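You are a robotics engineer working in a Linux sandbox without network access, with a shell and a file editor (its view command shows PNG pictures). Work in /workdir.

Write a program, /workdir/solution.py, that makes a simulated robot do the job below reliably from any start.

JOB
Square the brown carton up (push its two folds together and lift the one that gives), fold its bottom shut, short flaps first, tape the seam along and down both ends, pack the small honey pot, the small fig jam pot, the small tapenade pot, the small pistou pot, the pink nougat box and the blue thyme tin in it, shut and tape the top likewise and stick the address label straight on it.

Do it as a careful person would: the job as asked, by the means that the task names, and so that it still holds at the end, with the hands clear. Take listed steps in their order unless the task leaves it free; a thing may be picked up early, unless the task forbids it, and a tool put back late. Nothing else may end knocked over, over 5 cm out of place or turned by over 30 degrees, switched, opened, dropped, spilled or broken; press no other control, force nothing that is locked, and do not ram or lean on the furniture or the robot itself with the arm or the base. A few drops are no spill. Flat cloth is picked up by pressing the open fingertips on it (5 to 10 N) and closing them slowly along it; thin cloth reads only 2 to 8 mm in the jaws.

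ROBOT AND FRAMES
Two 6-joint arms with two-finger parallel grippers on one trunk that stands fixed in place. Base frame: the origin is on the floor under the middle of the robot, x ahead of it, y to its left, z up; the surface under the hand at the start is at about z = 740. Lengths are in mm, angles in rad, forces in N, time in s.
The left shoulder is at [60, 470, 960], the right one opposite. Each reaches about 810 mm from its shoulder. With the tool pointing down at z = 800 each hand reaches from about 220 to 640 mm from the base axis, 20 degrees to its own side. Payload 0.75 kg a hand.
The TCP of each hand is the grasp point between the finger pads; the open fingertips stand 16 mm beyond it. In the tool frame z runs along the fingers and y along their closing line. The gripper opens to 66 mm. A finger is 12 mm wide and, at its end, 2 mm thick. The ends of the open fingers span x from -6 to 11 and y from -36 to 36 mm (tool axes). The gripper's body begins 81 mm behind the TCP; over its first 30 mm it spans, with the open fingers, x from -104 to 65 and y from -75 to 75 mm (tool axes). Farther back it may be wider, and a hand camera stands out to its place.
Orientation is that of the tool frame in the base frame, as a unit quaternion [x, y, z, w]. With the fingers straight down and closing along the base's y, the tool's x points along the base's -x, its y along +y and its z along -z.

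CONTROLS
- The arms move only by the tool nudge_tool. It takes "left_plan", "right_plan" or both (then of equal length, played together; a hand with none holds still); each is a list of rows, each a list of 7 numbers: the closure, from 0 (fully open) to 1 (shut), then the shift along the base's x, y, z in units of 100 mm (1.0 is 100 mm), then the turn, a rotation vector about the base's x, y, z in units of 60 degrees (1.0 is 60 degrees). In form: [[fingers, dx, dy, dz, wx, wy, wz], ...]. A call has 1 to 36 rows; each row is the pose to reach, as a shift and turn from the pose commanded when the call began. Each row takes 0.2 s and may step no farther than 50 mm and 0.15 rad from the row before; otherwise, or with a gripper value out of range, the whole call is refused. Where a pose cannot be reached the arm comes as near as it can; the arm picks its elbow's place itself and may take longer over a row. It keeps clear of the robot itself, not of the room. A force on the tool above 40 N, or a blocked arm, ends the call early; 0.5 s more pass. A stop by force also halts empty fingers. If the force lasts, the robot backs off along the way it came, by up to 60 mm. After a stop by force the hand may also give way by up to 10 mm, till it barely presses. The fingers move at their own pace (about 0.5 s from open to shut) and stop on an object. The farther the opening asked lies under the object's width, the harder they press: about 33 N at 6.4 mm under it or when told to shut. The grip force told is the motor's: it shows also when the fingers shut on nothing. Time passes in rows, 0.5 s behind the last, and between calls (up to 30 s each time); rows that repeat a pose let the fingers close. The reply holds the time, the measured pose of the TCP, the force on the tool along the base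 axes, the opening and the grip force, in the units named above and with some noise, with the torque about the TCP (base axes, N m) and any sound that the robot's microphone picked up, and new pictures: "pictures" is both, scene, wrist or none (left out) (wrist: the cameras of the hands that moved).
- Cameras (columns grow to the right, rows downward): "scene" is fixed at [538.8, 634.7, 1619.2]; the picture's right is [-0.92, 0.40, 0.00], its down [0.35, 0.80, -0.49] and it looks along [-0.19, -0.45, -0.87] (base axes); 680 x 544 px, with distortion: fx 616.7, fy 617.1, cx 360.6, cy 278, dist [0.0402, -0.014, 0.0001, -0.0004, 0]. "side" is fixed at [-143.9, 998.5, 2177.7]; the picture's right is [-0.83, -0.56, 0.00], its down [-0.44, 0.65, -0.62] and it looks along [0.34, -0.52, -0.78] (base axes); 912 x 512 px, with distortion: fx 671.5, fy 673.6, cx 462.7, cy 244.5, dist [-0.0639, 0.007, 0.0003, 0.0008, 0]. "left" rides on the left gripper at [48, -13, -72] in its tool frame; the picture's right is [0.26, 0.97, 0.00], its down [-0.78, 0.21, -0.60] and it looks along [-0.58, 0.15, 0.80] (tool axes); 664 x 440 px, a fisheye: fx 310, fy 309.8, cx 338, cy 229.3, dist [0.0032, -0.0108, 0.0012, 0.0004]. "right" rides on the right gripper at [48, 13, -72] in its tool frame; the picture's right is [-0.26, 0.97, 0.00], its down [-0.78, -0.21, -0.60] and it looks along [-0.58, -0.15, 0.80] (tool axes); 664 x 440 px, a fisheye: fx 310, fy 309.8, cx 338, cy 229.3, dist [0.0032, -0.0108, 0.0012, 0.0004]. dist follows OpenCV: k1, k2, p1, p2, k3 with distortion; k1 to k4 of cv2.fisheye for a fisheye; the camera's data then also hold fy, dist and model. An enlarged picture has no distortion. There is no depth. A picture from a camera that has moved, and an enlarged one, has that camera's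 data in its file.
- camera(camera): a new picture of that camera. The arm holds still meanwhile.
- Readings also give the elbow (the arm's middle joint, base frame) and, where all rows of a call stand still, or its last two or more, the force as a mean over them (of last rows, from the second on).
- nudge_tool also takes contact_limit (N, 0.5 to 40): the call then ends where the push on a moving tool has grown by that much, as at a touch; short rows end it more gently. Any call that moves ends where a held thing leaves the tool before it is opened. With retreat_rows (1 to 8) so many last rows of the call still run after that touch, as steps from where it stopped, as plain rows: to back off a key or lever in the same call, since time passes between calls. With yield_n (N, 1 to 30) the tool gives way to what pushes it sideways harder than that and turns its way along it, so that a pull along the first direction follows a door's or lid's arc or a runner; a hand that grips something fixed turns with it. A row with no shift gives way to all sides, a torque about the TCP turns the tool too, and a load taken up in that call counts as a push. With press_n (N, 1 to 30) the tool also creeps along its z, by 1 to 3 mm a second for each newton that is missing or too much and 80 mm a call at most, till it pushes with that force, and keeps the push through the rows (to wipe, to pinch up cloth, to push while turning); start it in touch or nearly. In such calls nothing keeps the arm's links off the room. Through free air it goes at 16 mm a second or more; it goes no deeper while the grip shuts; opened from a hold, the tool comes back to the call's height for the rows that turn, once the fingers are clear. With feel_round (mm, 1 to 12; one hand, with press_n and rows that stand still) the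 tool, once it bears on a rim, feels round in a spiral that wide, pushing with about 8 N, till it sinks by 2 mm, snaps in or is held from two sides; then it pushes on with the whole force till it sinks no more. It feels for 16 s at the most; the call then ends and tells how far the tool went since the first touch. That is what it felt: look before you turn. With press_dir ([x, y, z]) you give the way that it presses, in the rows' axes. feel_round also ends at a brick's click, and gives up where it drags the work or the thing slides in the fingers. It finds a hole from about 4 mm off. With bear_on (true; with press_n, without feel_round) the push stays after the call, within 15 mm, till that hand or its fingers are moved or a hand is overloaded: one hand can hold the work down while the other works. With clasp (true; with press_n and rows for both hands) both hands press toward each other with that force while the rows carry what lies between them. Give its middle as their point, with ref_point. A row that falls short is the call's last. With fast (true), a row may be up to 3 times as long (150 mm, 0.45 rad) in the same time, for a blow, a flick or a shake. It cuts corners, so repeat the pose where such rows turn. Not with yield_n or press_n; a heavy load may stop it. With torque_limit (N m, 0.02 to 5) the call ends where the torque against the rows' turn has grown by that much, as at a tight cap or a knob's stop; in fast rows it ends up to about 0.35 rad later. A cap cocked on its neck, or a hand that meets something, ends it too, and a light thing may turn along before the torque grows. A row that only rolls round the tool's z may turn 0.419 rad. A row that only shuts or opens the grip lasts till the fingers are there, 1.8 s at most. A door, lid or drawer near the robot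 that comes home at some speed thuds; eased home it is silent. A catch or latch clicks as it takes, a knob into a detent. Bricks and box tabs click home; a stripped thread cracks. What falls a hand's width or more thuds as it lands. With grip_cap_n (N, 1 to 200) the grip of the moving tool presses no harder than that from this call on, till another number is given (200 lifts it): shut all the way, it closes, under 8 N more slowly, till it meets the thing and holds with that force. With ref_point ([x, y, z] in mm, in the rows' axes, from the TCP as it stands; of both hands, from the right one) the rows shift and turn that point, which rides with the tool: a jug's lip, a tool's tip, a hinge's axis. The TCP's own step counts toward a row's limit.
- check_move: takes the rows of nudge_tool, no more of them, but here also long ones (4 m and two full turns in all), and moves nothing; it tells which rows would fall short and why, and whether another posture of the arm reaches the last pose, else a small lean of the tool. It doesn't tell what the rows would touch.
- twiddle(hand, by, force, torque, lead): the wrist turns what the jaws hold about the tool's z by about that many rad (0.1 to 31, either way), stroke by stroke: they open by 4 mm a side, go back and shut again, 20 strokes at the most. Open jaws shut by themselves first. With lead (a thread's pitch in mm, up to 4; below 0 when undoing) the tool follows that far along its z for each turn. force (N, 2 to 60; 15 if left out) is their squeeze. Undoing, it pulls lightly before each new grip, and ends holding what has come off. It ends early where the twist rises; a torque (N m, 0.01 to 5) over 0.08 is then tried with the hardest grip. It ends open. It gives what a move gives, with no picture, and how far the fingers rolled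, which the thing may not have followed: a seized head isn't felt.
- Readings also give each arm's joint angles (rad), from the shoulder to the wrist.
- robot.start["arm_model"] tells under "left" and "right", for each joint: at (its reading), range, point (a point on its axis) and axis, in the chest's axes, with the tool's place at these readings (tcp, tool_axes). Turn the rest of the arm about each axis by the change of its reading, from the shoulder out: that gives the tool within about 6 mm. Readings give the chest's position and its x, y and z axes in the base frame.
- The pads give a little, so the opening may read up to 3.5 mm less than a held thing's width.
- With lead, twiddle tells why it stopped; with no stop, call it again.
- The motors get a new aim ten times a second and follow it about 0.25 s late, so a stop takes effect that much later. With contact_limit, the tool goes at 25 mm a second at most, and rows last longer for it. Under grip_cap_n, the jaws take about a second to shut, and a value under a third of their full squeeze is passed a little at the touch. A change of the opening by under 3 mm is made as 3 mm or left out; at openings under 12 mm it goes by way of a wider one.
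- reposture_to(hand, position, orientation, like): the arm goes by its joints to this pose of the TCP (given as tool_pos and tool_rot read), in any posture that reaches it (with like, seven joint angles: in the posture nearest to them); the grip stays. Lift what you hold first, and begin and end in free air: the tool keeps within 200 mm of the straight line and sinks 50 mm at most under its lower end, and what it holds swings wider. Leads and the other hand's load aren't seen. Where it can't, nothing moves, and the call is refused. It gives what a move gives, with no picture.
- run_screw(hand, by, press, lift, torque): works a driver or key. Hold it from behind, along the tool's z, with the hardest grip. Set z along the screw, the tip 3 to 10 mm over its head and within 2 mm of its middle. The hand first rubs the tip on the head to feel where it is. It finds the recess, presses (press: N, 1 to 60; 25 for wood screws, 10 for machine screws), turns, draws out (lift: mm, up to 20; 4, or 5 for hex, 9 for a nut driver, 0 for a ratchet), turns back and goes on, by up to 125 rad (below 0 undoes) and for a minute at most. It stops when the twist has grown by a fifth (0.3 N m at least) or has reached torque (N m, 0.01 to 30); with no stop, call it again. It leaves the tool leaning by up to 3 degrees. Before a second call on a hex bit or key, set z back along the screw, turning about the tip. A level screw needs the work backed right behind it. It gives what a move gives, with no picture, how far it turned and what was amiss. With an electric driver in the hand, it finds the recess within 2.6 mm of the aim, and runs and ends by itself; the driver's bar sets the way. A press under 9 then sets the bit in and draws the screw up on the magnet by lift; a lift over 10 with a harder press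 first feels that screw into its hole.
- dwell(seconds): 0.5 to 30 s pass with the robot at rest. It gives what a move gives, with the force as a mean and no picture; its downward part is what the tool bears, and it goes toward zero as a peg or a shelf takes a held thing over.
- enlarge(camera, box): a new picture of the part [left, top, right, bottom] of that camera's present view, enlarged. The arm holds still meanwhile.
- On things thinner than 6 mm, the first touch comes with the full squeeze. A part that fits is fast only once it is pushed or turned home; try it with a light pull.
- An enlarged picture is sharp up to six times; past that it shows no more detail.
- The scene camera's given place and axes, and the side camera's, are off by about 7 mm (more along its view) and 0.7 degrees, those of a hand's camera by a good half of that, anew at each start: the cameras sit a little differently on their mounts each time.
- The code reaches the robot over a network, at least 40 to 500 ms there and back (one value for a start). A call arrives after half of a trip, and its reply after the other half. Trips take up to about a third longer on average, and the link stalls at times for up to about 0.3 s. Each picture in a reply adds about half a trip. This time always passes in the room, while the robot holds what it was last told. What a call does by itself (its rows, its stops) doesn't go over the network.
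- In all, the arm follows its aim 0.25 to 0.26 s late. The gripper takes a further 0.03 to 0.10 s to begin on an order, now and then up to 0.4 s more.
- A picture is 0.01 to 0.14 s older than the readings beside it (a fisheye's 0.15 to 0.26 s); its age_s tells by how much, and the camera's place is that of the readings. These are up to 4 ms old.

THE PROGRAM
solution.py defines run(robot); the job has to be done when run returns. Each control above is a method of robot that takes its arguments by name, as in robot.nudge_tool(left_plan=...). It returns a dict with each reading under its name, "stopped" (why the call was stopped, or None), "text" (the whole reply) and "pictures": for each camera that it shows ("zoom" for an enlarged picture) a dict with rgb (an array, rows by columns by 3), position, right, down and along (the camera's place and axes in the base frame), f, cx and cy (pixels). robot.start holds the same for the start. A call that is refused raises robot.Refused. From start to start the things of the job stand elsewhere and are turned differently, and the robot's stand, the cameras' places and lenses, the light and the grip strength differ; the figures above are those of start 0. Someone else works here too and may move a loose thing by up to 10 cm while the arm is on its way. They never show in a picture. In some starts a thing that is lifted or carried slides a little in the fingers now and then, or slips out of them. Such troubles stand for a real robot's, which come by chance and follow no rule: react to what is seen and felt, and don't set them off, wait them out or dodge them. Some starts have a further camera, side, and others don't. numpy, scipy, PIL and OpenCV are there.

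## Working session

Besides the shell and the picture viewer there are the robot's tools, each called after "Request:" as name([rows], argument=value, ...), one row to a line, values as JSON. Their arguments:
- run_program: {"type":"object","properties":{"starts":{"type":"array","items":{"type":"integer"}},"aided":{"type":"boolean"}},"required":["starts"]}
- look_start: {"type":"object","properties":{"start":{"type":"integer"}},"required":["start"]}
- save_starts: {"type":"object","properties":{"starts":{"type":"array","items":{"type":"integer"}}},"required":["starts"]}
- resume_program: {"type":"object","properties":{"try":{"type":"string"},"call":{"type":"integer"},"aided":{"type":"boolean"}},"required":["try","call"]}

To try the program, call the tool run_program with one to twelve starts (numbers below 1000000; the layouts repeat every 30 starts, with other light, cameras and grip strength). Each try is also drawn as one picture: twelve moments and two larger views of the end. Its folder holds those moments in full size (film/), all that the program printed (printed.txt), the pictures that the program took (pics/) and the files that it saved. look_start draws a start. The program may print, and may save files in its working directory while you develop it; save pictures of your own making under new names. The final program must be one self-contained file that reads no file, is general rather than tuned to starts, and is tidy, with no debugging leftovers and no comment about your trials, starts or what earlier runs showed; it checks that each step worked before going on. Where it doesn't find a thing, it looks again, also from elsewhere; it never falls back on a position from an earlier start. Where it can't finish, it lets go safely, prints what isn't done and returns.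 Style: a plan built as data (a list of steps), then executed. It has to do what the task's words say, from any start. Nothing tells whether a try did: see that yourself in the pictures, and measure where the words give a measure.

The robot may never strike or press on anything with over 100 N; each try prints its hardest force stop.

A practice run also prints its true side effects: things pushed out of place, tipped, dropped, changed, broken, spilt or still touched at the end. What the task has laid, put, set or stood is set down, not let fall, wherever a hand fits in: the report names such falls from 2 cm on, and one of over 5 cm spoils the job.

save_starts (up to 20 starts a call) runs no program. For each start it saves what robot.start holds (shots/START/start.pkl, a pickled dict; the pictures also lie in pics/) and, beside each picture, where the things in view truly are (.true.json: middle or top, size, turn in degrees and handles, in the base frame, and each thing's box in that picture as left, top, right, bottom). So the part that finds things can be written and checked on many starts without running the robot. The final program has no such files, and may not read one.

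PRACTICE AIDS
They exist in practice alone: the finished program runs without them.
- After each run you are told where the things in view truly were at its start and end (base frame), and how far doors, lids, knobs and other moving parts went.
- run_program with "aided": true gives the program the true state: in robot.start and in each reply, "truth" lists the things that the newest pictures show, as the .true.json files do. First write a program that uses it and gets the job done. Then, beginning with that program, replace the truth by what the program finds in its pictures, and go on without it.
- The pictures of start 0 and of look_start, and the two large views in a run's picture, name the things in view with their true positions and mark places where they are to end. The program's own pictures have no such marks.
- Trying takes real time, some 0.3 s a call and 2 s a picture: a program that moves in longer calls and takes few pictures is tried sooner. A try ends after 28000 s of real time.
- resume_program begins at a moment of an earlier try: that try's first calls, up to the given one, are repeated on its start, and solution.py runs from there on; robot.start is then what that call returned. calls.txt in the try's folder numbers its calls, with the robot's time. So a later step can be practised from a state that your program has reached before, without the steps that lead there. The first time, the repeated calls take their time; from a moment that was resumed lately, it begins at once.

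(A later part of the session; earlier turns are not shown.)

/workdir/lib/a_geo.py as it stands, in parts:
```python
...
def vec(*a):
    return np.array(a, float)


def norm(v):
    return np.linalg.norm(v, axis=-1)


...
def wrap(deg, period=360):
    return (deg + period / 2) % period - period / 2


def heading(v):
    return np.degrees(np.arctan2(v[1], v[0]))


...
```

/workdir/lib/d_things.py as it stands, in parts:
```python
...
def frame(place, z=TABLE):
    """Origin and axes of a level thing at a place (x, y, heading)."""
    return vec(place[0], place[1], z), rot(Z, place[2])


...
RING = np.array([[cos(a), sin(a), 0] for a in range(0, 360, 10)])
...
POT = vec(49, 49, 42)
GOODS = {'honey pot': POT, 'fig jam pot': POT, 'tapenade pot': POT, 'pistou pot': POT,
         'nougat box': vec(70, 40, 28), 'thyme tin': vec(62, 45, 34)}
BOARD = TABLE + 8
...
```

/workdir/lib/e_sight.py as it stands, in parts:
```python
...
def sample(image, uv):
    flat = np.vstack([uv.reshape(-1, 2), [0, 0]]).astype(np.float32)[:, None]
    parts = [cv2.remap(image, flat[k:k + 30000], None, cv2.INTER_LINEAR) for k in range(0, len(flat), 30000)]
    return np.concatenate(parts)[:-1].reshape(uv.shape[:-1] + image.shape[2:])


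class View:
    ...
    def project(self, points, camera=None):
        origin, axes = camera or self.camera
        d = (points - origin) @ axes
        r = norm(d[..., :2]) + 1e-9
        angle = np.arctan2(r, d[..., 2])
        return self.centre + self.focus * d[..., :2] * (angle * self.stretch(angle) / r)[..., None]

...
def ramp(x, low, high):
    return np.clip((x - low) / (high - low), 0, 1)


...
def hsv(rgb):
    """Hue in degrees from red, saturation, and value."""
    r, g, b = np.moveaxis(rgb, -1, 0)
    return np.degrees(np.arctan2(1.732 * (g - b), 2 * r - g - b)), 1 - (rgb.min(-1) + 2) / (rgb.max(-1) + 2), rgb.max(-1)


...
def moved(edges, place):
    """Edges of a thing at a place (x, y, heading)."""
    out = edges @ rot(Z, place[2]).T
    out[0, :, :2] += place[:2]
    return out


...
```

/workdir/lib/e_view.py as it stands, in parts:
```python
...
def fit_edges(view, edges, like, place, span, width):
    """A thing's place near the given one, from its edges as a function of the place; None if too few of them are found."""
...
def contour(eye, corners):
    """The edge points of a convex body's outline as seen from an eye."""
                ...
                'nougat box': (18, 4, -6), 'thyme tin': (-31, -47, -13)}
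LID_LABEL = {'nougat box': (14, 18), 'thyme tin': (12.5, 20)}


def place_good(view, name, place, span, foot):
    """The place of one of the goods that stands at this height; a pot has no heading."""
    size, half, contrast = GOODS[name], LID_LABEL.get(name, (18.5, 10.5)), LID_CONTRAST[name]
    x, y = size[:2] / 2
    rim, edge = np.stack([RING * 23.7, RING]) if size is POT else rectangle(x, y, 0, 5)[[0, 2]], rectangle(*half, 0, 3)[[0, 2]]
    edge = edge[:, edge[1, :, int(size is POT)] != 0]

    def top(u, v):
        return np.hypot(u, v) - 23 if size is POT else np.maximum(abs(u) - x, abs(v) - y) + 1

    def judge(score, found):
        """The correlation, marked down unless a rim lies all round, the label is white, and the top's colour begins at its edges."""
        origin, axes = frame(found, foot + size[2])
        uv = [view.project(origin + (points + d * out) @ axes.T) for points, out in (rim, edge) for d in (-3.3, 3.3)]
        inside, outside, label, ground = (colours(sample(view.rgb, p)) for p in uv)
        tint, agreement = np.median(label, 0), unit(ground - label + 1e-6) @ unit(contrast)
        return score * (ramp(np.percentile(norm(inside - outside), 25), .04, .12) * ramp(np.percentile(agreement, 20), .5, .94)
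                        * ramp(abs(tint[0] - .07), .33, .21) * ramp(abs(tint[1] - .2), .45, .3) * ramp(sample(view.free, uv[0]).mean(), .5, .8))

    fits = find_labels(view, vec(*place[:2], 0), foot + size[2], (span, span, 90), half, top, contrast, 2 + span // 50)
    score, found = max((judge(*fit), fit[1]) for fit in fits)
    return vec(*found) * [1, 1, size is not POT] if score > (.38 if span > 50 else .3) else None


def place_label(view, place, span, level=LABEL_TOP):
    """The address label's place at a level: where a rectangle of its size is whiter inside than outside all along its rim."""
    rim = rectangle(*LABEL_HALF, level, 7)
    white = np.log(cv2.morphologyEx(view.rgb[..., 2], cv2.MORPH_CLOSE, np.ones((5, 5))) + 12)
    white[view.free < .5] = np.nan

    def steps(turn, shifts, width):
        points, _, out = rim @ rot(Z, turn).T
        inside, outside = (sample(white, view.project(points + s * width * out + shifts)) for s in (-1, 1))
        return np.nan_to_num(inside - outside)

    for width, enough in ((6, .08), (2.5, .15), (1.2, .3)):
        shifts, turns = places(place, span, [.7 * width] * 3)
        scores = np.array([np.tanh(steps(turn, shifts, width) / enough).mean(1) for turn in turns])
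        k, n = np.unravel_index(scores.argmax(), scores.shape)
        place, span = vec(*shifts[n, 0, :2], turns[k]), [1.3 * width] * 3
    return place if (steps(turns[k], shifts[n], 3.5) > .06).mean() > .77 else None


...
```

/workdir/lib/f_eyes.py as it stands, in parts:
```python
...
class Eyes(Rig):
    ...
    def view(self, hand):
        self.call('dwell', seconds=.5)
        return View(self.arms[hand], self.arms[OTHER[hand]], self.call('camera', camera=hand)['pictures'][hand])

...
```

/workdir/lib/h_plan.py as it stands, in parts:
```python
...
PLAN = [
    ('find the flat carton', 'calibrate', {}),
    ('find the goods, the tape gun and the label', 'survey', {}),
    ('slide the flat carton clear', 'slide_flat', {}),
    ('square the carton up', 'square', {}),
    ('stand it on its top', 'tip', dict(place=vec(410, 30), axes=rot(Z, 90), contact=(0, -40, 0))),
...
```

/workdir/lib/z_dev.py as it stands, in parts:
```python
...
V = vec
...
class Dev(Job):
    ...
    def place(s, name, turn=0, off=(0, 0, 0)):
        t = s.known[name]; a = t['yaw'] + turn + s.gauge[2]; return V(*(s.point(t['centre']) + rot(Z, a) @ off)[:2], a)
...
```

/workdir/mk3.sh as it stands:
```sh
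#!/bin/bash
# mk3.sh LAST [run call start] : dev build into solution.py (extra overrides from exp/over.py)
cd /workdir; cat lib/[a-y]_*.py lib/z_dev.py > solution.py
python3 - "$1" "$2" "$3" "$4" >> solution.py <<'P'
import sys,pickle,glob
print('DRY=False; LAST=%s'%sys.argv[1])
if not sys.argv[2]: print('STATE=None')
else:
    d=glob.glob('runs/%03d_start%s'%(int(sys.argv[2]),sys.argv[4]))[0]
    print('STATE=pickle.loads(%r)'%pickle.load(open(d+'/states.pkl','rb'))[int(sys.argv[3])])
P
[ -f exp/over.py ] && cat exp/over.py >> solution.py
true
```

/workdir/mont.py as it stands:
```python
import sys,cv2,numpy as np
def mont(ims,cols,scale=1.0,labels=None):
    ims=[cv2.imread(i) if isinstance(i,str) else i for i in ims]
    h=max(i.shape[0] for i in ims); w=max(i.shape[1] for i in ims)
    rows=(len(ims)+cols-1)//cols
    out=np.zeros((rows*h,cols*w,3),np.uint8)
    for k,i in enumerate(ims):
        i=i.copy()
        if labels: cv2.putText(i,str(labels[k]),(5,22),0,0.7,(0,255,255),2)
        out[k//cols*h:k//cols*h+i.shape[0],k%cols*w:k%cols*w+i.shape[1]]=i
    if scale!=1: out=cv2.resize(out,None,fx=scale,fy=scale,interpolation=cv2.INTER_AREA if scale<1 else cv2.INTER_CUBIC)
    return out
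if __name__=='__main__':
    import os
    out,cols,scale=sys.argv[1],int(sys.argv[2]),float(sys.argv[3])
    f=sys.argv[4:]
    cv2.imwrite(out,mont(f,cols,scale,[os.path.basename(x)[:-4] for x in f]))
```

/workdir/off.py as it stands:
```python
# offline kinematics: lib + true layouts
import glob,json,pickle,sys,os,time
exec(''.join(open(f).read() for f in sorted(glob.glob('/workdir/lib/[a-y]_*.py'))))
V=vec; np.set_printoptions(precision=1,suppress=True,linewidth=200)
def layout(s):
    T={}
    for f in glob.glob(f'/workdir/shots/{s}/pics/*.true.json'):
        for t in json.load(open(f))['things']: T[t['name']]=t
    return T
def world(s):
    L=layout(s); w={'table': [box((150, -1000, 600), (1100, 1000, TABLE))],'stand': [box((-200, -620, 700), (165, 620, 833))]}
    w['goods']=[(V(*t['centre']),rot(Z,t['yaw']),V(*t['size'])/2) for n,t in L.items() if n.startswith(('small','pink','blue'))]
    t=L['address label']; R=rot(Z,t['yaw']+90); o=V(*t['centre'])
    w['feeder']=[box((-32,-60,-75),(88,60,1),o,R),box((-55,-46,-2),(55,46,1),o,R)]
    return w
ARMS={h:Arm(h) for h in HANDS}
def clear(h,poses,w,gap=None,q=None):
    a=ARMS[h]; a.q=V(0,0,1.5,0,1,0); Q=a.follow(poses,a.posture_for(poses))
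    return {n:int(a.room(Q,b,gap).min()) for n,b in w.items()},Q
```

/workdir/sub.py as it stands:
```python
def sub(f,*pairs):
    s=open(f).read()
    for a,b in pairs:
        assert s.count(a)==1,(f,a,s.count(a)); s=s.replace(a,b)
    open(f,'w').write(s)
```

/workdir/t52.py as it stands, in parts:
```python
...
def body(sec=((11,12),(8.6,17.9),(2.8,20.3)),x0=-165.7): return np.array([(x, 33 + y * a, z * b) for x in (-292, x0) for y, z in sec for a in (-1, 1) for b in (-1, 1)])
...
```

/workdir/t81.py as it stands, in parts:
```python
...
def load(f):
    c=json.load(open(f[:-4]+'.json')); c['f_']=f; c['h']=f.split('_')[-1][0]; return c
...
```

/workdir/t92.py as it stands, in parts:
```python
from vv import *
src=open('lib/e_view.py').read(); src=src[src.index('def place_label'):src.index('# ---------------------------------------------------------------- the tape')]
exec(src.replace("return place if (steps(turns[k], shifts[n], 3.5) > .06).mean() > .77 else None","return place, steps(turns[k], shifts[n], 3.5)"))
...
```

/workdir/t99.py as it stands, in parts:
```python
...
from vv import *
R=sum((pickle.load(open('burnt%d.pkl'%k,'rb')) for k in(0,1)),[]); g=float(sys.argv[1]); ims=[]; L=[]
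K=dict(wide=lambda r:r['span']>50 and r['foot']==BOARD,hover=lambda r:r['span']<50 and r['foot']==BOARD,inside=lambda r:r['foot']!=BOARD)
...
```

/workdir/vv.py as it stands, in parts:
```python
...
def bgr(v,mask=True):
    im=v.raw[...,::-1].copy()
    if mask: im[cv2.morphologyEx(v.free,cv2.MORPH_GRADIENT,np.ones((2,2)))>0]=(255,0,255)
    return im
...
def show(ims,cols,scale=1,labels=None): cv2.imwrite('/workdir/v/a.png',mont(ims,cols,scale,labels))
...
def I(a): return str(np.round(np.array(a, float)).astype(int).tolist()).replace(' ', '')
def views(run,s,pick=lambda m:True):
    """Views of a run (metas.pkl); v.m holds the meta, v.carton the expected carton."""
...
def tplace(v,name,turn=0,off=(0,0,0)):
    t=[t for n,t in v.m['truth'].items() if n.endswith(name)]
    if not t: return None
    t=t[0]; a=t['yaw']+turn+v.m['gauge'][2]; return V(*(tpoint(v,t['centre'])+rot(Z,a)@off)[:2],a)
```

Request:
run_program(starts=[6016], aided=true)

```text
start 6016: the program ran to its end; ended at 408 s after 224 calls; force stops 0; side effects: none; picture: runs/099_start6016/film.png
truly, at the start (base frame, mm): brown carton middle [357.0, 73.0, 742.0], turned -86.0 degrees; small honey pot middle [375.0, 471.0, 769.0], turned -14.0 degrees; brown carton inside top [318.0, 70.0, 838.0], turned -86.0 degrees; small fig jam pot middle [461.0, 449.0, 769.0], turned -14.0 degrees; small tapenade pot middle [355.0, 391.0, 769.0], turned -14.0 degrees; small pistou pot middle [440.0, 369.0, 769.0], turned -14.0 degrees; pink nougat box middle [335.0, 312.0, 762.0], turned -14.0 degrees; blue thyme tin middle [420.0, 290.0, 765.0], turned -14.0 degrees; address label middle [431.0, -306.0, 815.0], turned -84.0 degrees; brown carton left bottom flap middle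 [267.0, 77.0, 749.0], turned to 0.0 degrees (shut 90.0, open 0.0); brown carton front bottom flap middle [264.0, 66.0, 742.0], turned to 0.0 degrees (shut 90.0, open 0.0); brown carton left wall middle [356.0, 83.0, 749.0], turned to 2.0 degrees (shut 90.0, open 0.0); brown carton back bottom flap middle [277.0, -123.0, 752.0], turned to 0.0 degrees (shut 90.0, open 0.0); brown carton back wall middle [370.0, -117.0, 752.0], turned to 178.0 degrees (shut 90.0, open 0.0); brown carton left top flap middle [446.0, 89.0, 749.0], turned to 0.0 degrees (shut 90.0, open 0.0); brown carton front top flap middle [451.0, 79.0, 742.0], turned to 0.0 degrees (shut 90.0, open 0.0)
truly, at the end (base frame, mm): brown carton middle [357.0, 73.0, 742.0], turned -86.0 degrees; small honey pot middle [375.0, 471.0, 769.0], turned -14.0 degrees; brown carton inside top [318.0, 70.0, 838.0], turned -86.0 degrees; small fig jam pot middle [461.0, 449.0, 769.0], turned -14.0 degrees; small tapenade pot middle [355.0, 391.0, 769.0], turned -14.0 degrees; small pistou pot middle [440.0, 369.0, 769.0], turned -14.0 degrees; pink nougat box middle [335.0, 312.0, 762.0], turned -14.0 degrees; blue thyme tin middle [420.0, 290.0, 765.0], turned -14.0 degrees; address label middle [431.0, -306.0, 815.0], turned -84.0 degrees; label feeder middle [459.0, -303.0, 777.0], turned -84.0 degrees; preserves board middle [398.0, 380.0, 744.0], turned -14.0 degrees; red tape gun middle [426.0, -453.0, 769.0], turned 1.0 degrees; brown carton right wall middle [371.0, -127.0, 745.0], turned to 2.0 degrees (shut 90.0, open 0.0); brown carton back wall middle [370.0, -117.0, 752.0], turned to 178.0 degrees (shut 90.0, open 0.0); brown carton right bottom flap middle [281.0, -133.0, 745.0], turned to -0.0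 degrees (shut 90.0, open 0.0); brown carton back bottom flap middle [277.0, -123.0, 752.0], turned to 0.0 degrees (shut 90.0, open 0.0)
truly, parts that move: brown carton left bottom flap turns from 90 (shut) to 0 (open) degrees: 0 at the start, 0 to 0 on the way, 0 at the end; brown carton front bottom flap turns from 90 (shut) to 0 (open) degrees: 0 at the start, 0 to 0 on the way, 0 at the end; brown carton left wall turns from 90 (shut) to 0 (open) degrees: 2 at the start, 2 to 2 on the way, 2 at the end; brown carton back bottom flap turns from 90 (shut) to 0 (open) degrees: 0 at the start, 0 to 0 on the way, 0 at the end; brown carton back wall turns from 90 (shut) to 0 (open) degrees: 178 at the start, 178 to 178 on the way, 178 at the end; brown carton left top flap turns from 90 (shut) to 0 (open) degrees: 0 at the start, 0 to 0 on the way, 0 at the end; brown carton front top flap turns from 90 (shut) to 0 (open) degrees: 0 at the start, 0 to 0 on the way, 0 at the end; brown carton back top flap turns from 90 (shut) to 0 (open) degrees: 0 at the start, 0 to 0 on the way, 0 at the end
0#0 1#57 (fig jam pot err [4,-6,0] #78) (tapenade pot err [5,-6,0] #78) (pistou pot err [6,-7,0] #78) (thyme tin err [4,-7,0] #78) Could not find the goods, the tape gun and the label: the honey pot is not to be seen.
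(fig jam pot err [4,-5,0] #115) (tapenade pot err [4,-5,0] #115) (pistou pot err [5,-5,0] #115) (thyme tin err [5,-7,0] #115) Could not find the goods, the tape gun and the label: the nougat box is not to be seen.
(thyme tin err [4,-5,0] #138) (honey pot err [6,-6,0] #147) (fig jam pot err [4,-5,0] #147) (tapenade pot err [4,-5,0] #147) (pistou pot err [5,-6,0] #147) (thyme tin err [4,-7,0] #147) Could not find the goods, the tape gun and the label: the nougat box is not to be seen.
(honey pot err [5,-6,0] #179) (fig jam pot err [4,-6,0] #179) (tapenade pot err [4,-6,0] #179) (pistou pot err [5,-6,0] #179) (thyme tin err [5,-7,0] #179) Could not find the goods, the tape gun and the label: the nougat box is not to be seen.
(thyme tin err [4,-5,-1] #202) (fig jam pot err [4,-5,0] #211) (tapenade pot err [4,-5,0] #211) (pistou pot err [6,-6,0] #211) (thyme tin err [5,-7,-1] #211) Could not find the goods, the tape gun and the label: the nougat box is not to be seen.
GAVE UP 1 218
```

```bash
cd /workdir && export OMP_NUM_THREADS=1; cat > exp/body.py <<'E'
BODY_COLOUR = {'honey pot': (49, 11, .2), 'fig jam pot': (-45, 25, .15), 'tapenade pot': (10, 45, 0), 'pistou pot': (100, 24, .2),
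               'nougat box': (0, 14, .07), 'thyme tin': (-152, 25, .33)}  # hue, its tolerance, least saturation
DBG=[]
def place_body(view, name, place, span, foot):
    size, (middle, tolerance, least) = GOODS[name], BODY_COLOUR[name]
    rim = RING[::3] * 24.5 if size is POT else np.array([(x, y, 0) for x in (-.5, .5) for y in (-.5, .5)]) * size
    corners = np.vstack([rim, rim + size[2] * Z]) + foot * Z

    def own(rgb):
        hue, saturation, _ = hsv(rgb)
        return ramp(abs(wrap(hue - middle)) - tolerance, 6, 0) * ramp(saturation - least, -.04, 0)

    def like(rgb):
        return np.maximum(own(rgb), .8 * ramp(rgb.min(-1), 225, 245))

    def edges(x):
        origin, axes = frame(x, 0)
        return contour((view.camera[0] - origin) @ axes, corners)

    for turn in [0] if size is POT else range(-60, 91, 30):
        found = fit_edges(view, edges, like, vec(*place[:2], turn), (span, span, 10 * (size is not POT)), 7)
        if found is not None:
            points, _, out = moved(edges(found), found)
            o=own(sample(view.rgb, view.project(points - 2.5 * out))).mean(); DBG.append((found,o))
            if o > .2:
                return found * [1, 1, size is not POT]
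E
cat > t102.py <<'E'
# t102.py : outline finder on 6016's views
from vv import *
exec(open('exp/body.py').read())
for v in views(99,6016,lambda m:m['tag']=='good')[:14]:
    o=[]
    for name in GOODS:
        t=tplace(v,name); t0=time.time(); DBG.clear()
        f=place_body(v,name,V(430,410,0),200,BOARD)
        if t is not None and GOODS[name] is not POT: t[2]+=90*(lambda q:q[0]<q[1])([x for n,x in v.m['truth'].items() if n.endswith(name)][0]['size'])
        e=None if f is None or t is None else np.r_[(f-t)[:2],wrap(f[2]-t[2],180)*(GOODS[name] is not POT)]
        o.append(f"{name[:3]} {'-' if f is None else I(e) if e is not None else 'FALSE'} {[round(d[1],2) for d in DBG]}")
    print(v.n,' '.join(o),f'{time.time()-t0:.1f}s')
E
python3 t102.py
```

```text
66 hon [4,-2,0] [np.float32(0.35)] fig - [np.float32(0.0)] tap [4,-2,0] [np.float32(0.84)] pis [6,-2,0] [np.float32(0.64)] nou [3,-4,2] [np.float32(0.28)] thy - [] 3.0s
69 hon [4,-5,0] [np.float32(0.35)] fig [5,-5,0] [np.float32(0.73)] tap [4,-6,0] [np.float32(0.55)] pis [4,-5,0] [np.float32(0.63)] nou [3,-6,-1] [np.float32(0.41)] thy [3,-6,0] [np.float32(0.55)] 2.4s
72 hon - [] fig - [] tap [4,-1,0] [np.float32(0.79)] pis - [] nou [5,0,-2] [np.float32(0.43)] thy - [] 3.0s
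75 hon - [np.float32(0.04)] fig - [np.float32(0.0)] tap [2,0,0] [np.float32(0.33)] pis - [np.float32(0.0)] nou - [np.float32(0.01), np.float32(0.11), np.float32(0.12), np.float32(0.06)] thy - [np.float32(0.0), np.float32(0.0)] 2.9s
78 hon [6,-8,0] [np.float32(0.39)] fig [5,-7,0] [np.float32(0.76)] tap [25,72,0] [np.float32(0.5)] pis [5,-7,0] [np.float32(0.55)] nou [4,-11,-2] [np.float32(0.46)] thy - [] 3.0s
81 hon [2,-3,0] [np.float32(0.39)] fig [2,-3,0] [np.float32(0.86)] tap [2,-3,0] [np.float32(0.45)] pis [2,-3,0] [np.float32(0.73)] nou - [np.float32(0.16), np.float32(0.2), np.float32(0.18), np.float32(0.18)] thy - [] 3.1s
84 hon - [] fig - [] tap [7,2,0] [np.float32(0.53)] pis - [] nou - [] thy - [] 3.1s
97 hon [5,0,0] [np.float32(0.4)] fig - [] tap [3,-1,0] [np.float32(0.9)] pis - [] nou [4,-3,-2] [np.float32(0.27)] thy - [] 3.0s
100 hon [4,-5,0] [np.float32(0.31)] fig [4,-4,0] [np.float32(0.78)] tap [4,-5,0] [np.float32(0.49)] pis [4,-4,0] [np.float32(0.79)] nou [3,-5,0] [np.float32(0.51)] thy [3,-6,1] [np.float32(0.57)] 2.5s
103 hon [5,-2,0] [np.float32(0.34)] fig - [] tap [4,-1,0] [np.float32(0.66)] pis - [] nou [5,-4,-7] [np.float32(0.29)] thy - [] 2.9s
106 hon [5,-5,0] [np.float32(0.31)] fig [5,-5,0] [np.float32(0.71)] tap [24,75,0] [np.float32(0.42)] pis [5,-5,0] [np.float32(0.67)] nou [5,-6,-7] [np.float32(0.39)] thy - [] 3.0s
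109 hon - [] fig - [] tap [4,0,0] [np.float32(0.77)] pis - [] nou [4,-1,-2] [np.float32(0.5)] thy - [] 3.0s
112 hon - [np.float32(0.2)] fig [3,-1,0] [np.float32(0.8)] tap - [] pis [3,-1,0] [np.float32(0.77)] nou - [np.float32(0.02), np.float32(0.0), np.float32(0.01), np.float32(0.01)] thy - [np.float32(0.0), np.float32(0.0)] 2.9s
115 hon [5,-7,0] [np.float32(0.4)] fig [5,-7,0] [np.float32(0.7)] tap [25,73,0] [np.float32(0.5)] pis [5,-7,0] [np.float32(0.51)] nou [4,-11,-2] [np.float32(0.48)] thy [4,-1,70] [np.float32(0.37)] 1.0s
```

```bash
cd /workdir && export OMP_NUM_THREADS=1; cat > t97.py <<'E'
# t97.py part : goods detection with brightened views (label first, outline as the fallback)
from vv import *
exec(open('exp/body.py').read())
part=int(sys.argv[1]); out=[]; PALE=('honey pot','nougat box')
D=[d for d in sorted(glob.glob('runs/0[89]*_start*')) if int(d[5:8]) in(85,92) and os.path.exists(d+'/metas.pkl')]
for d in D[part::2]:
    run,s=int(d[5:8]),int(d.split('start')[1])
    for v in views(run,s,lambda m:m['tag']=='good'):
        A=[a for a in v.m['asked'] if a[0]=='good' and (a[1] in PALE or a[1]==PLAN[v.m['step']][2].get('name'))]
        if v.m['step'] in(16,17,18) and len(v.m['asked'])>1: A=[a for a in A if a[1] not in PALE]
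        for g in (1,1.5,2.1):
            v.rgb=cv2.GaussianBlur(np.minimum(v.raw.astype(np.float32)*g,255),(0,0),.7)
            for _,name,place,span,foot in A:
                t0=time.time(); f=place_good(v,name,place,span,foot); b=place_body(v,name,place,span,foot); t=tplace(v,name)
                if t is not None and name in('nougat box','thyme tin'): t[2]+=90*(lambda q:q[0]<q[1])([x for n,x in v.m['truth'].items() if n.endswith(name)][0]['size'])
                out.append(dict(v=(run,s,v.n),g=g,name=name,span=span,foot=foot,true=t,label=f,body=b,f=b if f is None else f,t=time.time()-t0))
pickle.dump(out,open('burnt%d.pkl'%part,'wb'))
E
cat > t98.py <<'E'
from vv import *
R=sum((pickle.load(open('burnt%d.pkl'%k,'rb')) for k in(0,1)),[])
for g in sorted({r['g'] for r in R}):
  for name in GOODS:
    o=[]
    for kind,sel in(('wide',lambda r:r['span']>50 and r['foot']==BOARD),('hover',lambda r:r['span']<50 and r['foot']==BOARD),('in',lambda r:r['foot']!=BOARD)):
        Q=[r for r in R if r['g']==g and r['name']==name and sel(r) and r['true'] is not None]; t=f'{kind} {len(Q)}:'
        for k in('label','body','f'):
            ok=[r for r in Q if r[k] is not None]
            e=[(norm((r[k]-r['true'])[:2]),abs(wrap(r[k][2]-r['true'][2],180))*(GOODS[name] is not POT)) for r in ok]
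            bad=[(round(d),round(a)) for d,a in e if d>9 or a>7]
            t+=f" {k[0]}{len(ok)}{str(bad[:4]).replace(' ','') if bad else ''}"
        o.append(t)
    print(g,name[:6],' | '.join(o))
print('time',np.mean([r['t'] for r in R]))
E
(python3 t97.py 0 & python3 t97.py 1; wait); python3 t98.py
```

```text
Still running in the background as job /tmp/bash_jobs.1000/81d4342f99f9 (pid 17862).
```

```bash
cat /tmp/bash_jobs.1000/81d4342f99f9/stdout /tmp/bash_jobs.1000/81d4342f99f9/stderr
```

```text
1 honey  wide 45: l45 b45[(19,0)] f45 | hover 19: l19 b19 f19 | in 19: l19 b13 f19
1 fig ja wide 20: l20 b15 f20 | hover 20: l19 b19 f19 | in 20: l20 b14 f20
1 tapena wide 21: l21 b16 f21 | hover 21: l20 b6 f20 | in 19: l19 b0 f19
1 pistou wide 21: l21 b20 f21 | hover 21: l20 b13 f20 | in 20: l20 b18 f20
1 nougat wide 62: l53 b52[(4,9)] f56 | hover 22: l20 b20 f20 | in 20: l19 b6 f19
1 thyme  wide 20: l20 b11[(20,0)] f20 | hover 20: l20 b9[(13,89)] f20 | in 19: l19 b13 f19
1.5 honey  wide 45: l37[(117,0),(119,0),(119,0),(119,0)] b37 f41[(117,0),(119,0),(119,0),(119,0)] | hover 19: l16 b16 f16 | in 19: l19 b13 f19
1.5 fig ja wide 20: l19 b17 f19 | hover 20: l19 b19 f19 | in 20: l19 b15 f19
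1.5 tapena wide 21: l18 b15 f19 | hover 21: l19 b9 f19 | in 19: l19 b0 f19
1.5 pistou wide 21: l17 b15 f18 | hover 21: l18 b9 f18 | in 20: l19 b19 f20
1.5 nougat wide 62: l1 b39 f39 | hover 22: l1 b6[(20,90)] f6[(20,90)] | in 20: l5 b8 f13
1.5 thyme  wide 20: l14 b9[(20,1),(14,89),(14,88)] f16[(20,1)] | hover 20: l13 b5[(13,89)] f15 | in 19: l17 b15 f19
2.1 honey  wide 45: l25[(121,0),(117,0),(118,0),(117,0)] b22 f29[(121,0),(117,0),(118,0),(117,0)] | hover 19: l9 b15 f15 | in 19: l19 b15 f19
2.1 fig ja wide 20: l11 b11 f12 | hover 20: l14 b16 f16 | in 20: l19 b12 f19
2.1 tapena wide 21: l9 b13 f14 | hover 21: l16 b10 f17 | in 19: l19 b0 f19
2.1 pistou wide 21: l8 b9 f9 | hover 21: l9 b5 f9 | in 20: l20 b19 f20
2.1 nougat wide 62: l0 b18 f18 | hover 22: l0 b2 f2 | in 20: l1 b6 f7
2.1 thyme  wide 20: l5 b3 f7 | hover 20: l4 b3[(13,89)] f5 | in 19: l6 b15 f15
time 1.0061224427627053
```

```bash
cd /workdir && export OMP_NUM_THREADS=1; python3 - <<'E'
from sub import sub
sub('lib/e_view.py',
("""LID_LABEL = {'nougat box': (14, 18), 'thyme tin': (12.5, 20)}


def place_good(view, name, place, span, foot):
    \"\"\"The place of one of the goods that stands at this height; a pot has no heading.\"\"\"
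""","""LID_LABEL = {'nougat box': (14, 18), 'thyme tin': (12.5, 20)}
PALE = {'honey pot': (47, 14), 'nougat box': (-8, 22)}  # goods whose tops burn out in strong light: their hue and its tolerance


def own_colour(name, rgb):
    hue, saturation, _ = hsv(rgb)
    middle, tolerance = PALE.get(name, (0, 180))
    return ramp(abs(wrap(hue - middle)) - tolerance, 6, 0) * ramp(saturation, .03, .07) ** (name in PALE)


def place_by_outline(view, name, place, span, foot):
    \"\"\"The place of one of the pale goods, by the outline of its white top and its coloured sides.\"\"\"
    size = GOODS[name]
    rim = RING[::3] * size / 2 if size is POT else np.array([(x, y, 0) for x in (-.5, .5) for y in (-.5, .5)]) * size

    def like(rgb):
        return np.maximum(own_colour(name, rgb), .8 * ramp(rgb.min(-1), 225, 245))

    def edges(place):
        origin, axes = frame(place, 0)
        return contour((view.camera[0] - origin) @ axes, np.vstack([rim + foot * Z, rim + (foot + size[2]) * Z]))

    for turn in [0] if size is POT else place[2] + vec(0, 30, -30, 60, -60, 90):
        found = fit_edges(view, edges, like, vec(*place[:2], turn), (span, span, 10 * (size is not POT)), 7)
        if found is not None:
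            points, _, out = moved(edges(found), found)
            if own_colour(name, sample(view.rgb, view.project(points - 2.5 * out))).mean() > .2:
                return found
    return None


def place_good(view, name, place, span, foot):
    \"\"\"The place of one of the goods that stands at this height; a pot has no heading.\"\"\"
"""),
("""* ramp(sample(view.free, uv[0]).mean(), .5, .8))
""","""* ramp(sample(view.free, uv[0]).mean(), .5, .8)
                        * ramp(own_colour(name, sample(view.rgb, uv[3])).mean(), .1, .3))
"""),
("""    return vec(*found) * [1, 1, size is not POT] if score > (.38 if span > 50 else .3) else None
""","""    if score < (.38 if span > 50 else .3):
        found = place_by_outline(view, name, place, span, foot) if name in PALE else None
    return None if found is None else vec(*found[:2], wrap(found[2], 180) * (size is not POT))
"""))
E
cat > t97.py <<'E'
# t97.py part : goods detection with brightened views
from vv import *
part=int(sys.argv[1]); out=[]; G=place_good.__globals__; fo=G['place_by_outline']; used=[]
def spy(*a): used.append(1); return fo(*a)
G['place_by_outline']=spy
D=[d for d in sorted(glob.glob('runs/0[89]*_start*')) if int(d[5:8]) in(85,92,99) and os.path.exists(d+'/metas.pkl')]
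for d in D[part::2]:
    run,s=int(d[5:8]),int(d.split('start')[1])
    for v in views(run,s,lambda m:m['tag']=='good'):
        A=[a for a in v.m['asked'] if a[0]=='good' and a[1] in PALE]
        if v.m['step'] in(16,17,18) and len(v.m['asked'])>1: continue
        for g in (1,1.5) if run<99 else (1.01,):
            v.rgb=cv2.GaussianBlur(np.minimum(v.raw.astype(np.float32)*g,255),(0,0),.7)
            for _,name,place,span,foot in A:
                used.clear(); t0=time.time(); f=place_good(v,name,place,span,foot); t=tplace(v,name)
                if t is not None and name in('nougat box','thyme tin'): t[2]+=90*(lambda q:q[0]<q[1])([x for n,x in v.m['truth'].items() if n.endswith(name)][0]['size'])
                out.append(dict(v=(run,s,v.n),g=g,name=name,span=span,foot=foot,true=t,label=None if used else f,body=f if used else None,f=f,t=time.time()-t0))
pickle.dump(out,open('burnt%d.pkl'%part,'wb'))
E
sed -i 's/for name in GOODS:/for name in PALE:/' t98.py
(python3 t97.py 0 & python3 t97.py 1; wait); python3 t98.py; grep -n "def wrap" -A3 lib/a_geo.py
```

```text
1 honey  wide 45: l45 b0 f45 | hover 19: l19 b0 f19 | in 19: l19 b0 f19
1 nougat wide 62: l53 b4 f57 | hover 22: l20 b0 f20 | in 20: l19 b0 f19
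1.01 honey  wide 37: l7 b19[(10,0)] f26[(10,0)] | hover 0: l0 b0 f0 | in 0: l0 b0 f0
1.01 nougat wide 37: l0 b29[(11,3),(11,5),(11,6),(11,5)] f29[(11,3),(11,5),(11,6),(11,5)] | hover 0: l0 b0 f0 | in 0: l0 b0 f0
1.5 honey  wide 45: l32[(119,0)] b9 f41[(119,0)] | hover 19: l16 b2 f18 | in 19: l19 b0 f19
1.5 nougat wide 62: l1 b38 f39 | hover 22: l1 b4 f5 | in 20: l5 b8 f13
time 0.8247368649712631
49:def wrap(deg, period=360):
50-    return (deg + period / 2) % period - period / 2
51-
52-
```

```bash
cd /workdir && export OMP_NUM_THREADS=1; python3 - <<'E'
from sub import sub
sub('lib/e_view.py',("            if own_colour(name, sample(view.rgb, view.project(points - 2.5 * out))).mean() > .2:","            if span < 50 or own_colour(name, sample(view.rgb, view.project(points - 2.5 * out))).mean() > .2:"))
E
(python3 t97.py 0 & python3 t97.py 1; wait); python3 t98.py; ./mk3.sh 99
```

```text
1 honey  wide 45: l45 b0 f45 | hover 19: l19 b0 f19 | in 19: l19 b0 f19
1 nougat wide 62: l53 b4 f57 | hover 22: l20 b0 f20 | in 20: l19 b0 f19
1.01 honey  wide 37: l7 b19[(10,0)] f26[(10,0)] | hover 0: l0 b0 f0 | in 0: l0 b0 f0
1.01 nougat wide 37: l0 b29[(11,3),(11,5),(11,6),(11,5)] f29[(11,3),(11,5),(11,6),(11,5)] | hover 0: l0 b0 f0 | in 0: l0 b0 f0
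1.5 honey  wide 45: l32[(119,0)] b9 f41[(119,0)] | hover 19: l16 b3 f19 | in 19: l19 b0 f19
1.5 nougat wide 62: l1 b38 f39 | hover 22: l1 b18 f19 | in 20: l5 b12 f17
time 0.8077356794050762
```

Request:
run_program(starts=[6016], aided=true)

```text
start 6016: the program ran to its end; ended at 1270 s after 687 calls; force stops 0; side effects: none; picture: runs/100_start6016/film.png
truly, at the start (base frame, mm): brown carton middle [357.0, 73.0, 742.0], turned -86.0 degrees; small honey pot middle [375.0, 471.0, 769.0], turned -14.0 degrees; brown carton inside top [318.0, 70.0, 838.0], turned -86.0 degrees; small fig jam pot middle [461.0, 449.0, 769.0], turned -14.0 degrees; small tapenade pot middle [355.0, 391.0, 769.0], turned -14.0 degrees; small pistou pot middle [440.0, 369.0, 769.0], turned -14.0 degrees; pink nougat box middle [335.0, 312.0, 762.0], turned -14.0 degrees; blue thyme tin middle [420.0, 290.0, 765.0], turned -14.0 degrees; address label middle [431.0, -306.0, 815.0], turned -84.0 degrees; brown carton left bottom flap middle [267.0, 77.0, 749.0], turned to 0.0 degrees (shut 90.0, open 0.0); brown carton front bottom flap middle [264.0, 66.0, 742.0], turned to 0.0 degrees (shut 90.0, open 0.0); brown carton left wall middle [356.0, 83.0, 749.0], turned to 2.0 degrees (shut 90.0, open 0.0); brown carton back bottom flap middle [277.0, -123.0, 752.0], turned to 0.0 degrees (shut 90.0, open 0.0); brown carton back wall middle [370.0, -117.0, 752.0], turned to 178.0 degrees (shut 90.0, open 0.0); brown carton left top flap middle [446.0, 89.0, 749.0], turned to 0.0 degrees (shut 90.0, open 0.0); brown carton front top flap middle [451.0, 79.0, 742.0], turned to 0.0 degrees (shut 90.0, open 0.0)
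truly, at the end (base frame, mm): brown carton middle [405.0, 64.0, 787.0], turned 1.0 degrees; small honey pot middle [480.0, -64.0, 768.0], turned -114.0 degrees; small fig jam pot middle [476.0, 0.0, 768.0], turned -49.0 degrees; small tapenade pot middle [420.0, -73.0, 768.0], turned -8.0 degrees; small pistou pot middle [426.0, 10.0, 768.0], turned -33.0 degrees; pink nougat box middle [349.0, -64.0, 761.0], turned -88.0 degrees; blue thyme tin middle [350.0, -8.0, 764.0], turned -89.0 degrees; address label middle [409.0, 6.0, 835.0], turned -89.0 degrees; label feeder middle [459.0, -303.0, 777.0], turned -84.0 degrees; preserves board middle [398.0, 380.0, 744.0], turned -14.0 degrees; red tape gun middle [426.0, -453.0, 769.0], turned 2.0 degrees; brown carton back wall middle [416.0, -129.0, 787.0], turned to 92.0 degrees (shut 90.0, open 0.0); brown carton back top flap middle [415.0, -81.0, 833.0], turned to 90.1 degrees (shut 90.0, open 0.0); brown carton left top flap middle [352.0, -32.0, 829.0], turned to 90.0 degrees (shut 90.0, open 0.0); brown carton front top flap middle [406.0, 16.0, 833.0], turned to 90.2 degrees (shut 90.0, open 0.0); brown carton back bottom flap middle [415.0, -81.0, 742.0], turned to 90.0 degrees (shut 90.0, open 0.0)
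truly, parts that move: brown carton left bottom flap turns from 90 (shut) to 0 (open) degrees: 0 at the start, 0 to 124.6 on the way, 89.8 at the end; brown carton front bottom flap turns from 90 (shut) to 0 (open) degrees: 0 at the start, -2.2 to 90.3 on the way, 90 at the end; brown carton left wall turns from 90 (shut) to 0 (open) degrees: 2 at the start, 2 to 135 on the way, 88 at the end; brown carton back bottom flap turns from 90 (shut) to 0 (open) degrees: 0 at the start, -0.2 to 90.3 on the way, 90 at the end; brown carton back wall turns from 90 (shut) to 0 (open) degrees: 178 at the start, 45 to 178 on the way, 92 at the end; brown carton left top flap turns from 90 (shut) to 0 (open) degrees: 0 at the start, 0 to 107.7 on the way, 90 at the end; brown carton front top flap turns from 90 (shut) to 0 (open) degrees: 0 at the start, -14.1 to 90.3 on the way, 90.2 at the end; brown carton back top flap turns from 90 (shut) to 0 (open) degrees: 0 at the start, -0.7 to 90.3 on the way, 90.1 at the end
0#0 1#57 2#66 3#81 4#101 5#116 6#129 7#142 8#175 9#188 roller-6[88,-2,13] roller10[90,10,0] sway-2/-2 sway0/-2 (carton unseen #219) 10#232 11#241 12#241 (carton unseen #255) 13#258 14#273 15#284 16#304 17#324 18#344 19#364 (nougat box err [-1,-3,5] #385) 20#385 (thyme tin unseen #388) (thyme tin unseen #397) Could not pack the thyme tin: the thyme tin is not where it was.
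(thyme tin unseen #408) (thyme tin unseen #417) Could not pack the thyme tin: the thyme tin is not where it was.
(thyme tin unseen #434) 21#446 22#457 23#470 24#481 25#512 26#525 roller26[87,25,9] roller4[84,4,0] sway-2/-1 sway0/-1 (far unseen #564) (far unseen #567) (far unseen #570) (far unseen #573) Could not tape the top: the tape (far) is not to be seen.
roller-4[91,1,12] roller6[91,5,0] sway1/2 sway0/2 27#643 28#652 label [0,-2,0] label [-2,0,0] 29#683 [end] #687 1270s
```

```bash
cd /workdir; export OMP_NUM_THREADS=1; cat > t103.py <<'E'
from vv import *
W=[v for v in views(100,6016) if v.n in(388,397,434,564,567,570,573) or 630<v.n<=643]
print([v.n for v in W])
W=[v for v in W if v.n in(397,434,564,567,570)]+W[-1:]
show([bgr(v,False) for v in W],3,.8,[str(v.n) for v in W])
E
python3 t103.py
```

```text
[388, 397, 434, 564, 567, 570, 573, 634, 637, 640, 643]
```

View /workdir/v/a.png

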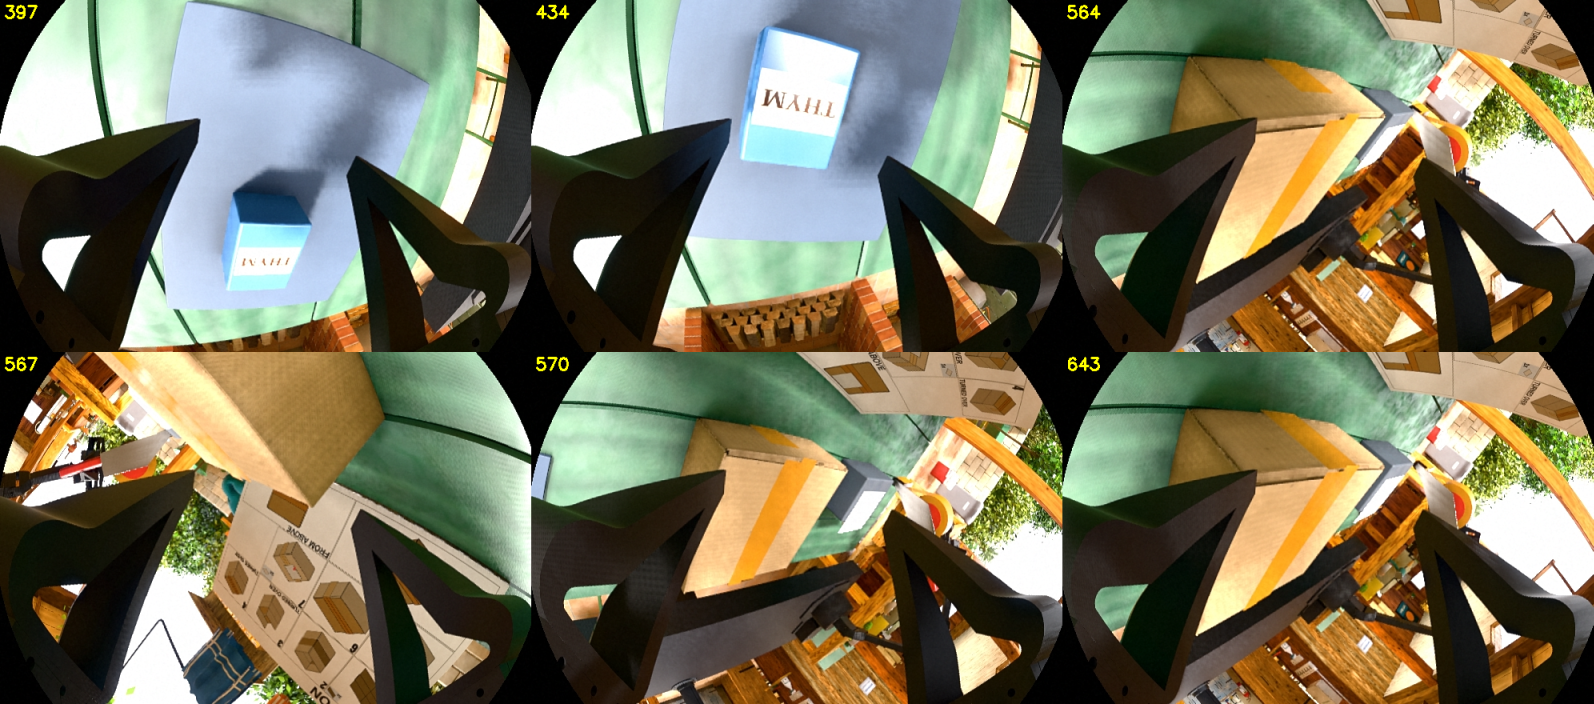

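```bash
cd /workdir && export OMP_NUM_THREADS=1; cat > t104.py <<'E'
from vv import *
src=open('lib/e_view.py').read(); src=src[src.index('def place_good'):src.index('def place_label')]
src=src.replace("        return score * (ramp(np.percentile(norm","        print('  ',I(found),'score %.2f rim %.2f agree %.2f'%(score,np.percentile(norm(inside - outside), 25),np.percentile(agreement, 20)),np.round(tint,2),np.round(np.median(ground-label,0),2).tolist(),round(float(sample(view.free, uv[0]).mean()),2))\n        return score * (ramp(np.percentile(norm")
exec(src)
for v in views(100,6016):
    if v.n in(388,397,434):
        for a in v.m['asked']:
            if a[1]=='thyme tin': print(v.n,I(a[2]),a[3],'true',I(tplace(v,'thyme tin'))); place_good(v,*a[1:])
E
python3 t104.py
```

```text
388 [411,292,76] 200 true [411,294,-14]
   [401,178,-88] score 0.53 rim 0.01 agree -0.07 [0.2 0.5 3.2] [-0.20000000298023224, -0.20000000298023224, -0.0] 1.0
   [364,178,-90] score 0.53 rim 0.01 agree -0.25 [0.2 0.5 3.2] [-0.20999999344348907, -0.20999999344348907, -0.009999999776482582] 1.0
   [315,178,-88] score 0.51 rim 0.02 agree -0.71 [0.2 0.5 3.2] [-0.20000000298023224, -0.20999999344348907, -0.0] 1.0
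   [412,293,76] score 0.52 rim 0.10 agree 0.87 [ 0.  -0.   3.3] [-0.09000000357627869, -0.05000000074505806, -0.019999999552965164] 1.0
   [293,92,3] score 0.36 rim 0.01 agree -0.46 [0.3 0.7 3. ] [-0.009999999776482582, -0.029999999329447746, 0.029999999329447746] 0.79
   [302,470,0] score 0.36 rim 0.00 agree 0.39 [-0.  -0.   3.3] [-0.05000000074505806, -0.0, -0.019999999552965164] 1.0
397 [412,292,76] 30 true [412,393,-14]
   [435,325,-36] score 0.43 rim 0.01 agree 0.31 [-0.1 -0.2  3.2] [-0.07000000029802322, -0.11999999731779099, -0.6700000166893005] 0.7
434 [413,391,76] 30 true [412,393,-14]
   [411,383,-24] score 0.55 rim 0.06 agree -0.42 [0.  0.  3.3] [-0.0, -0.0, -0.0] 1.0
```

```bash
cd /workdir && cat lib/[a-y]_*.py > solution.py && cp solution.py old/solution101.py && cp -r lib old/lib101 && python3 -c "import ast;ast.parse(open('solution.py').read())" && wc solution.py
```

```text
  1924  13229 100279 solution.py
```

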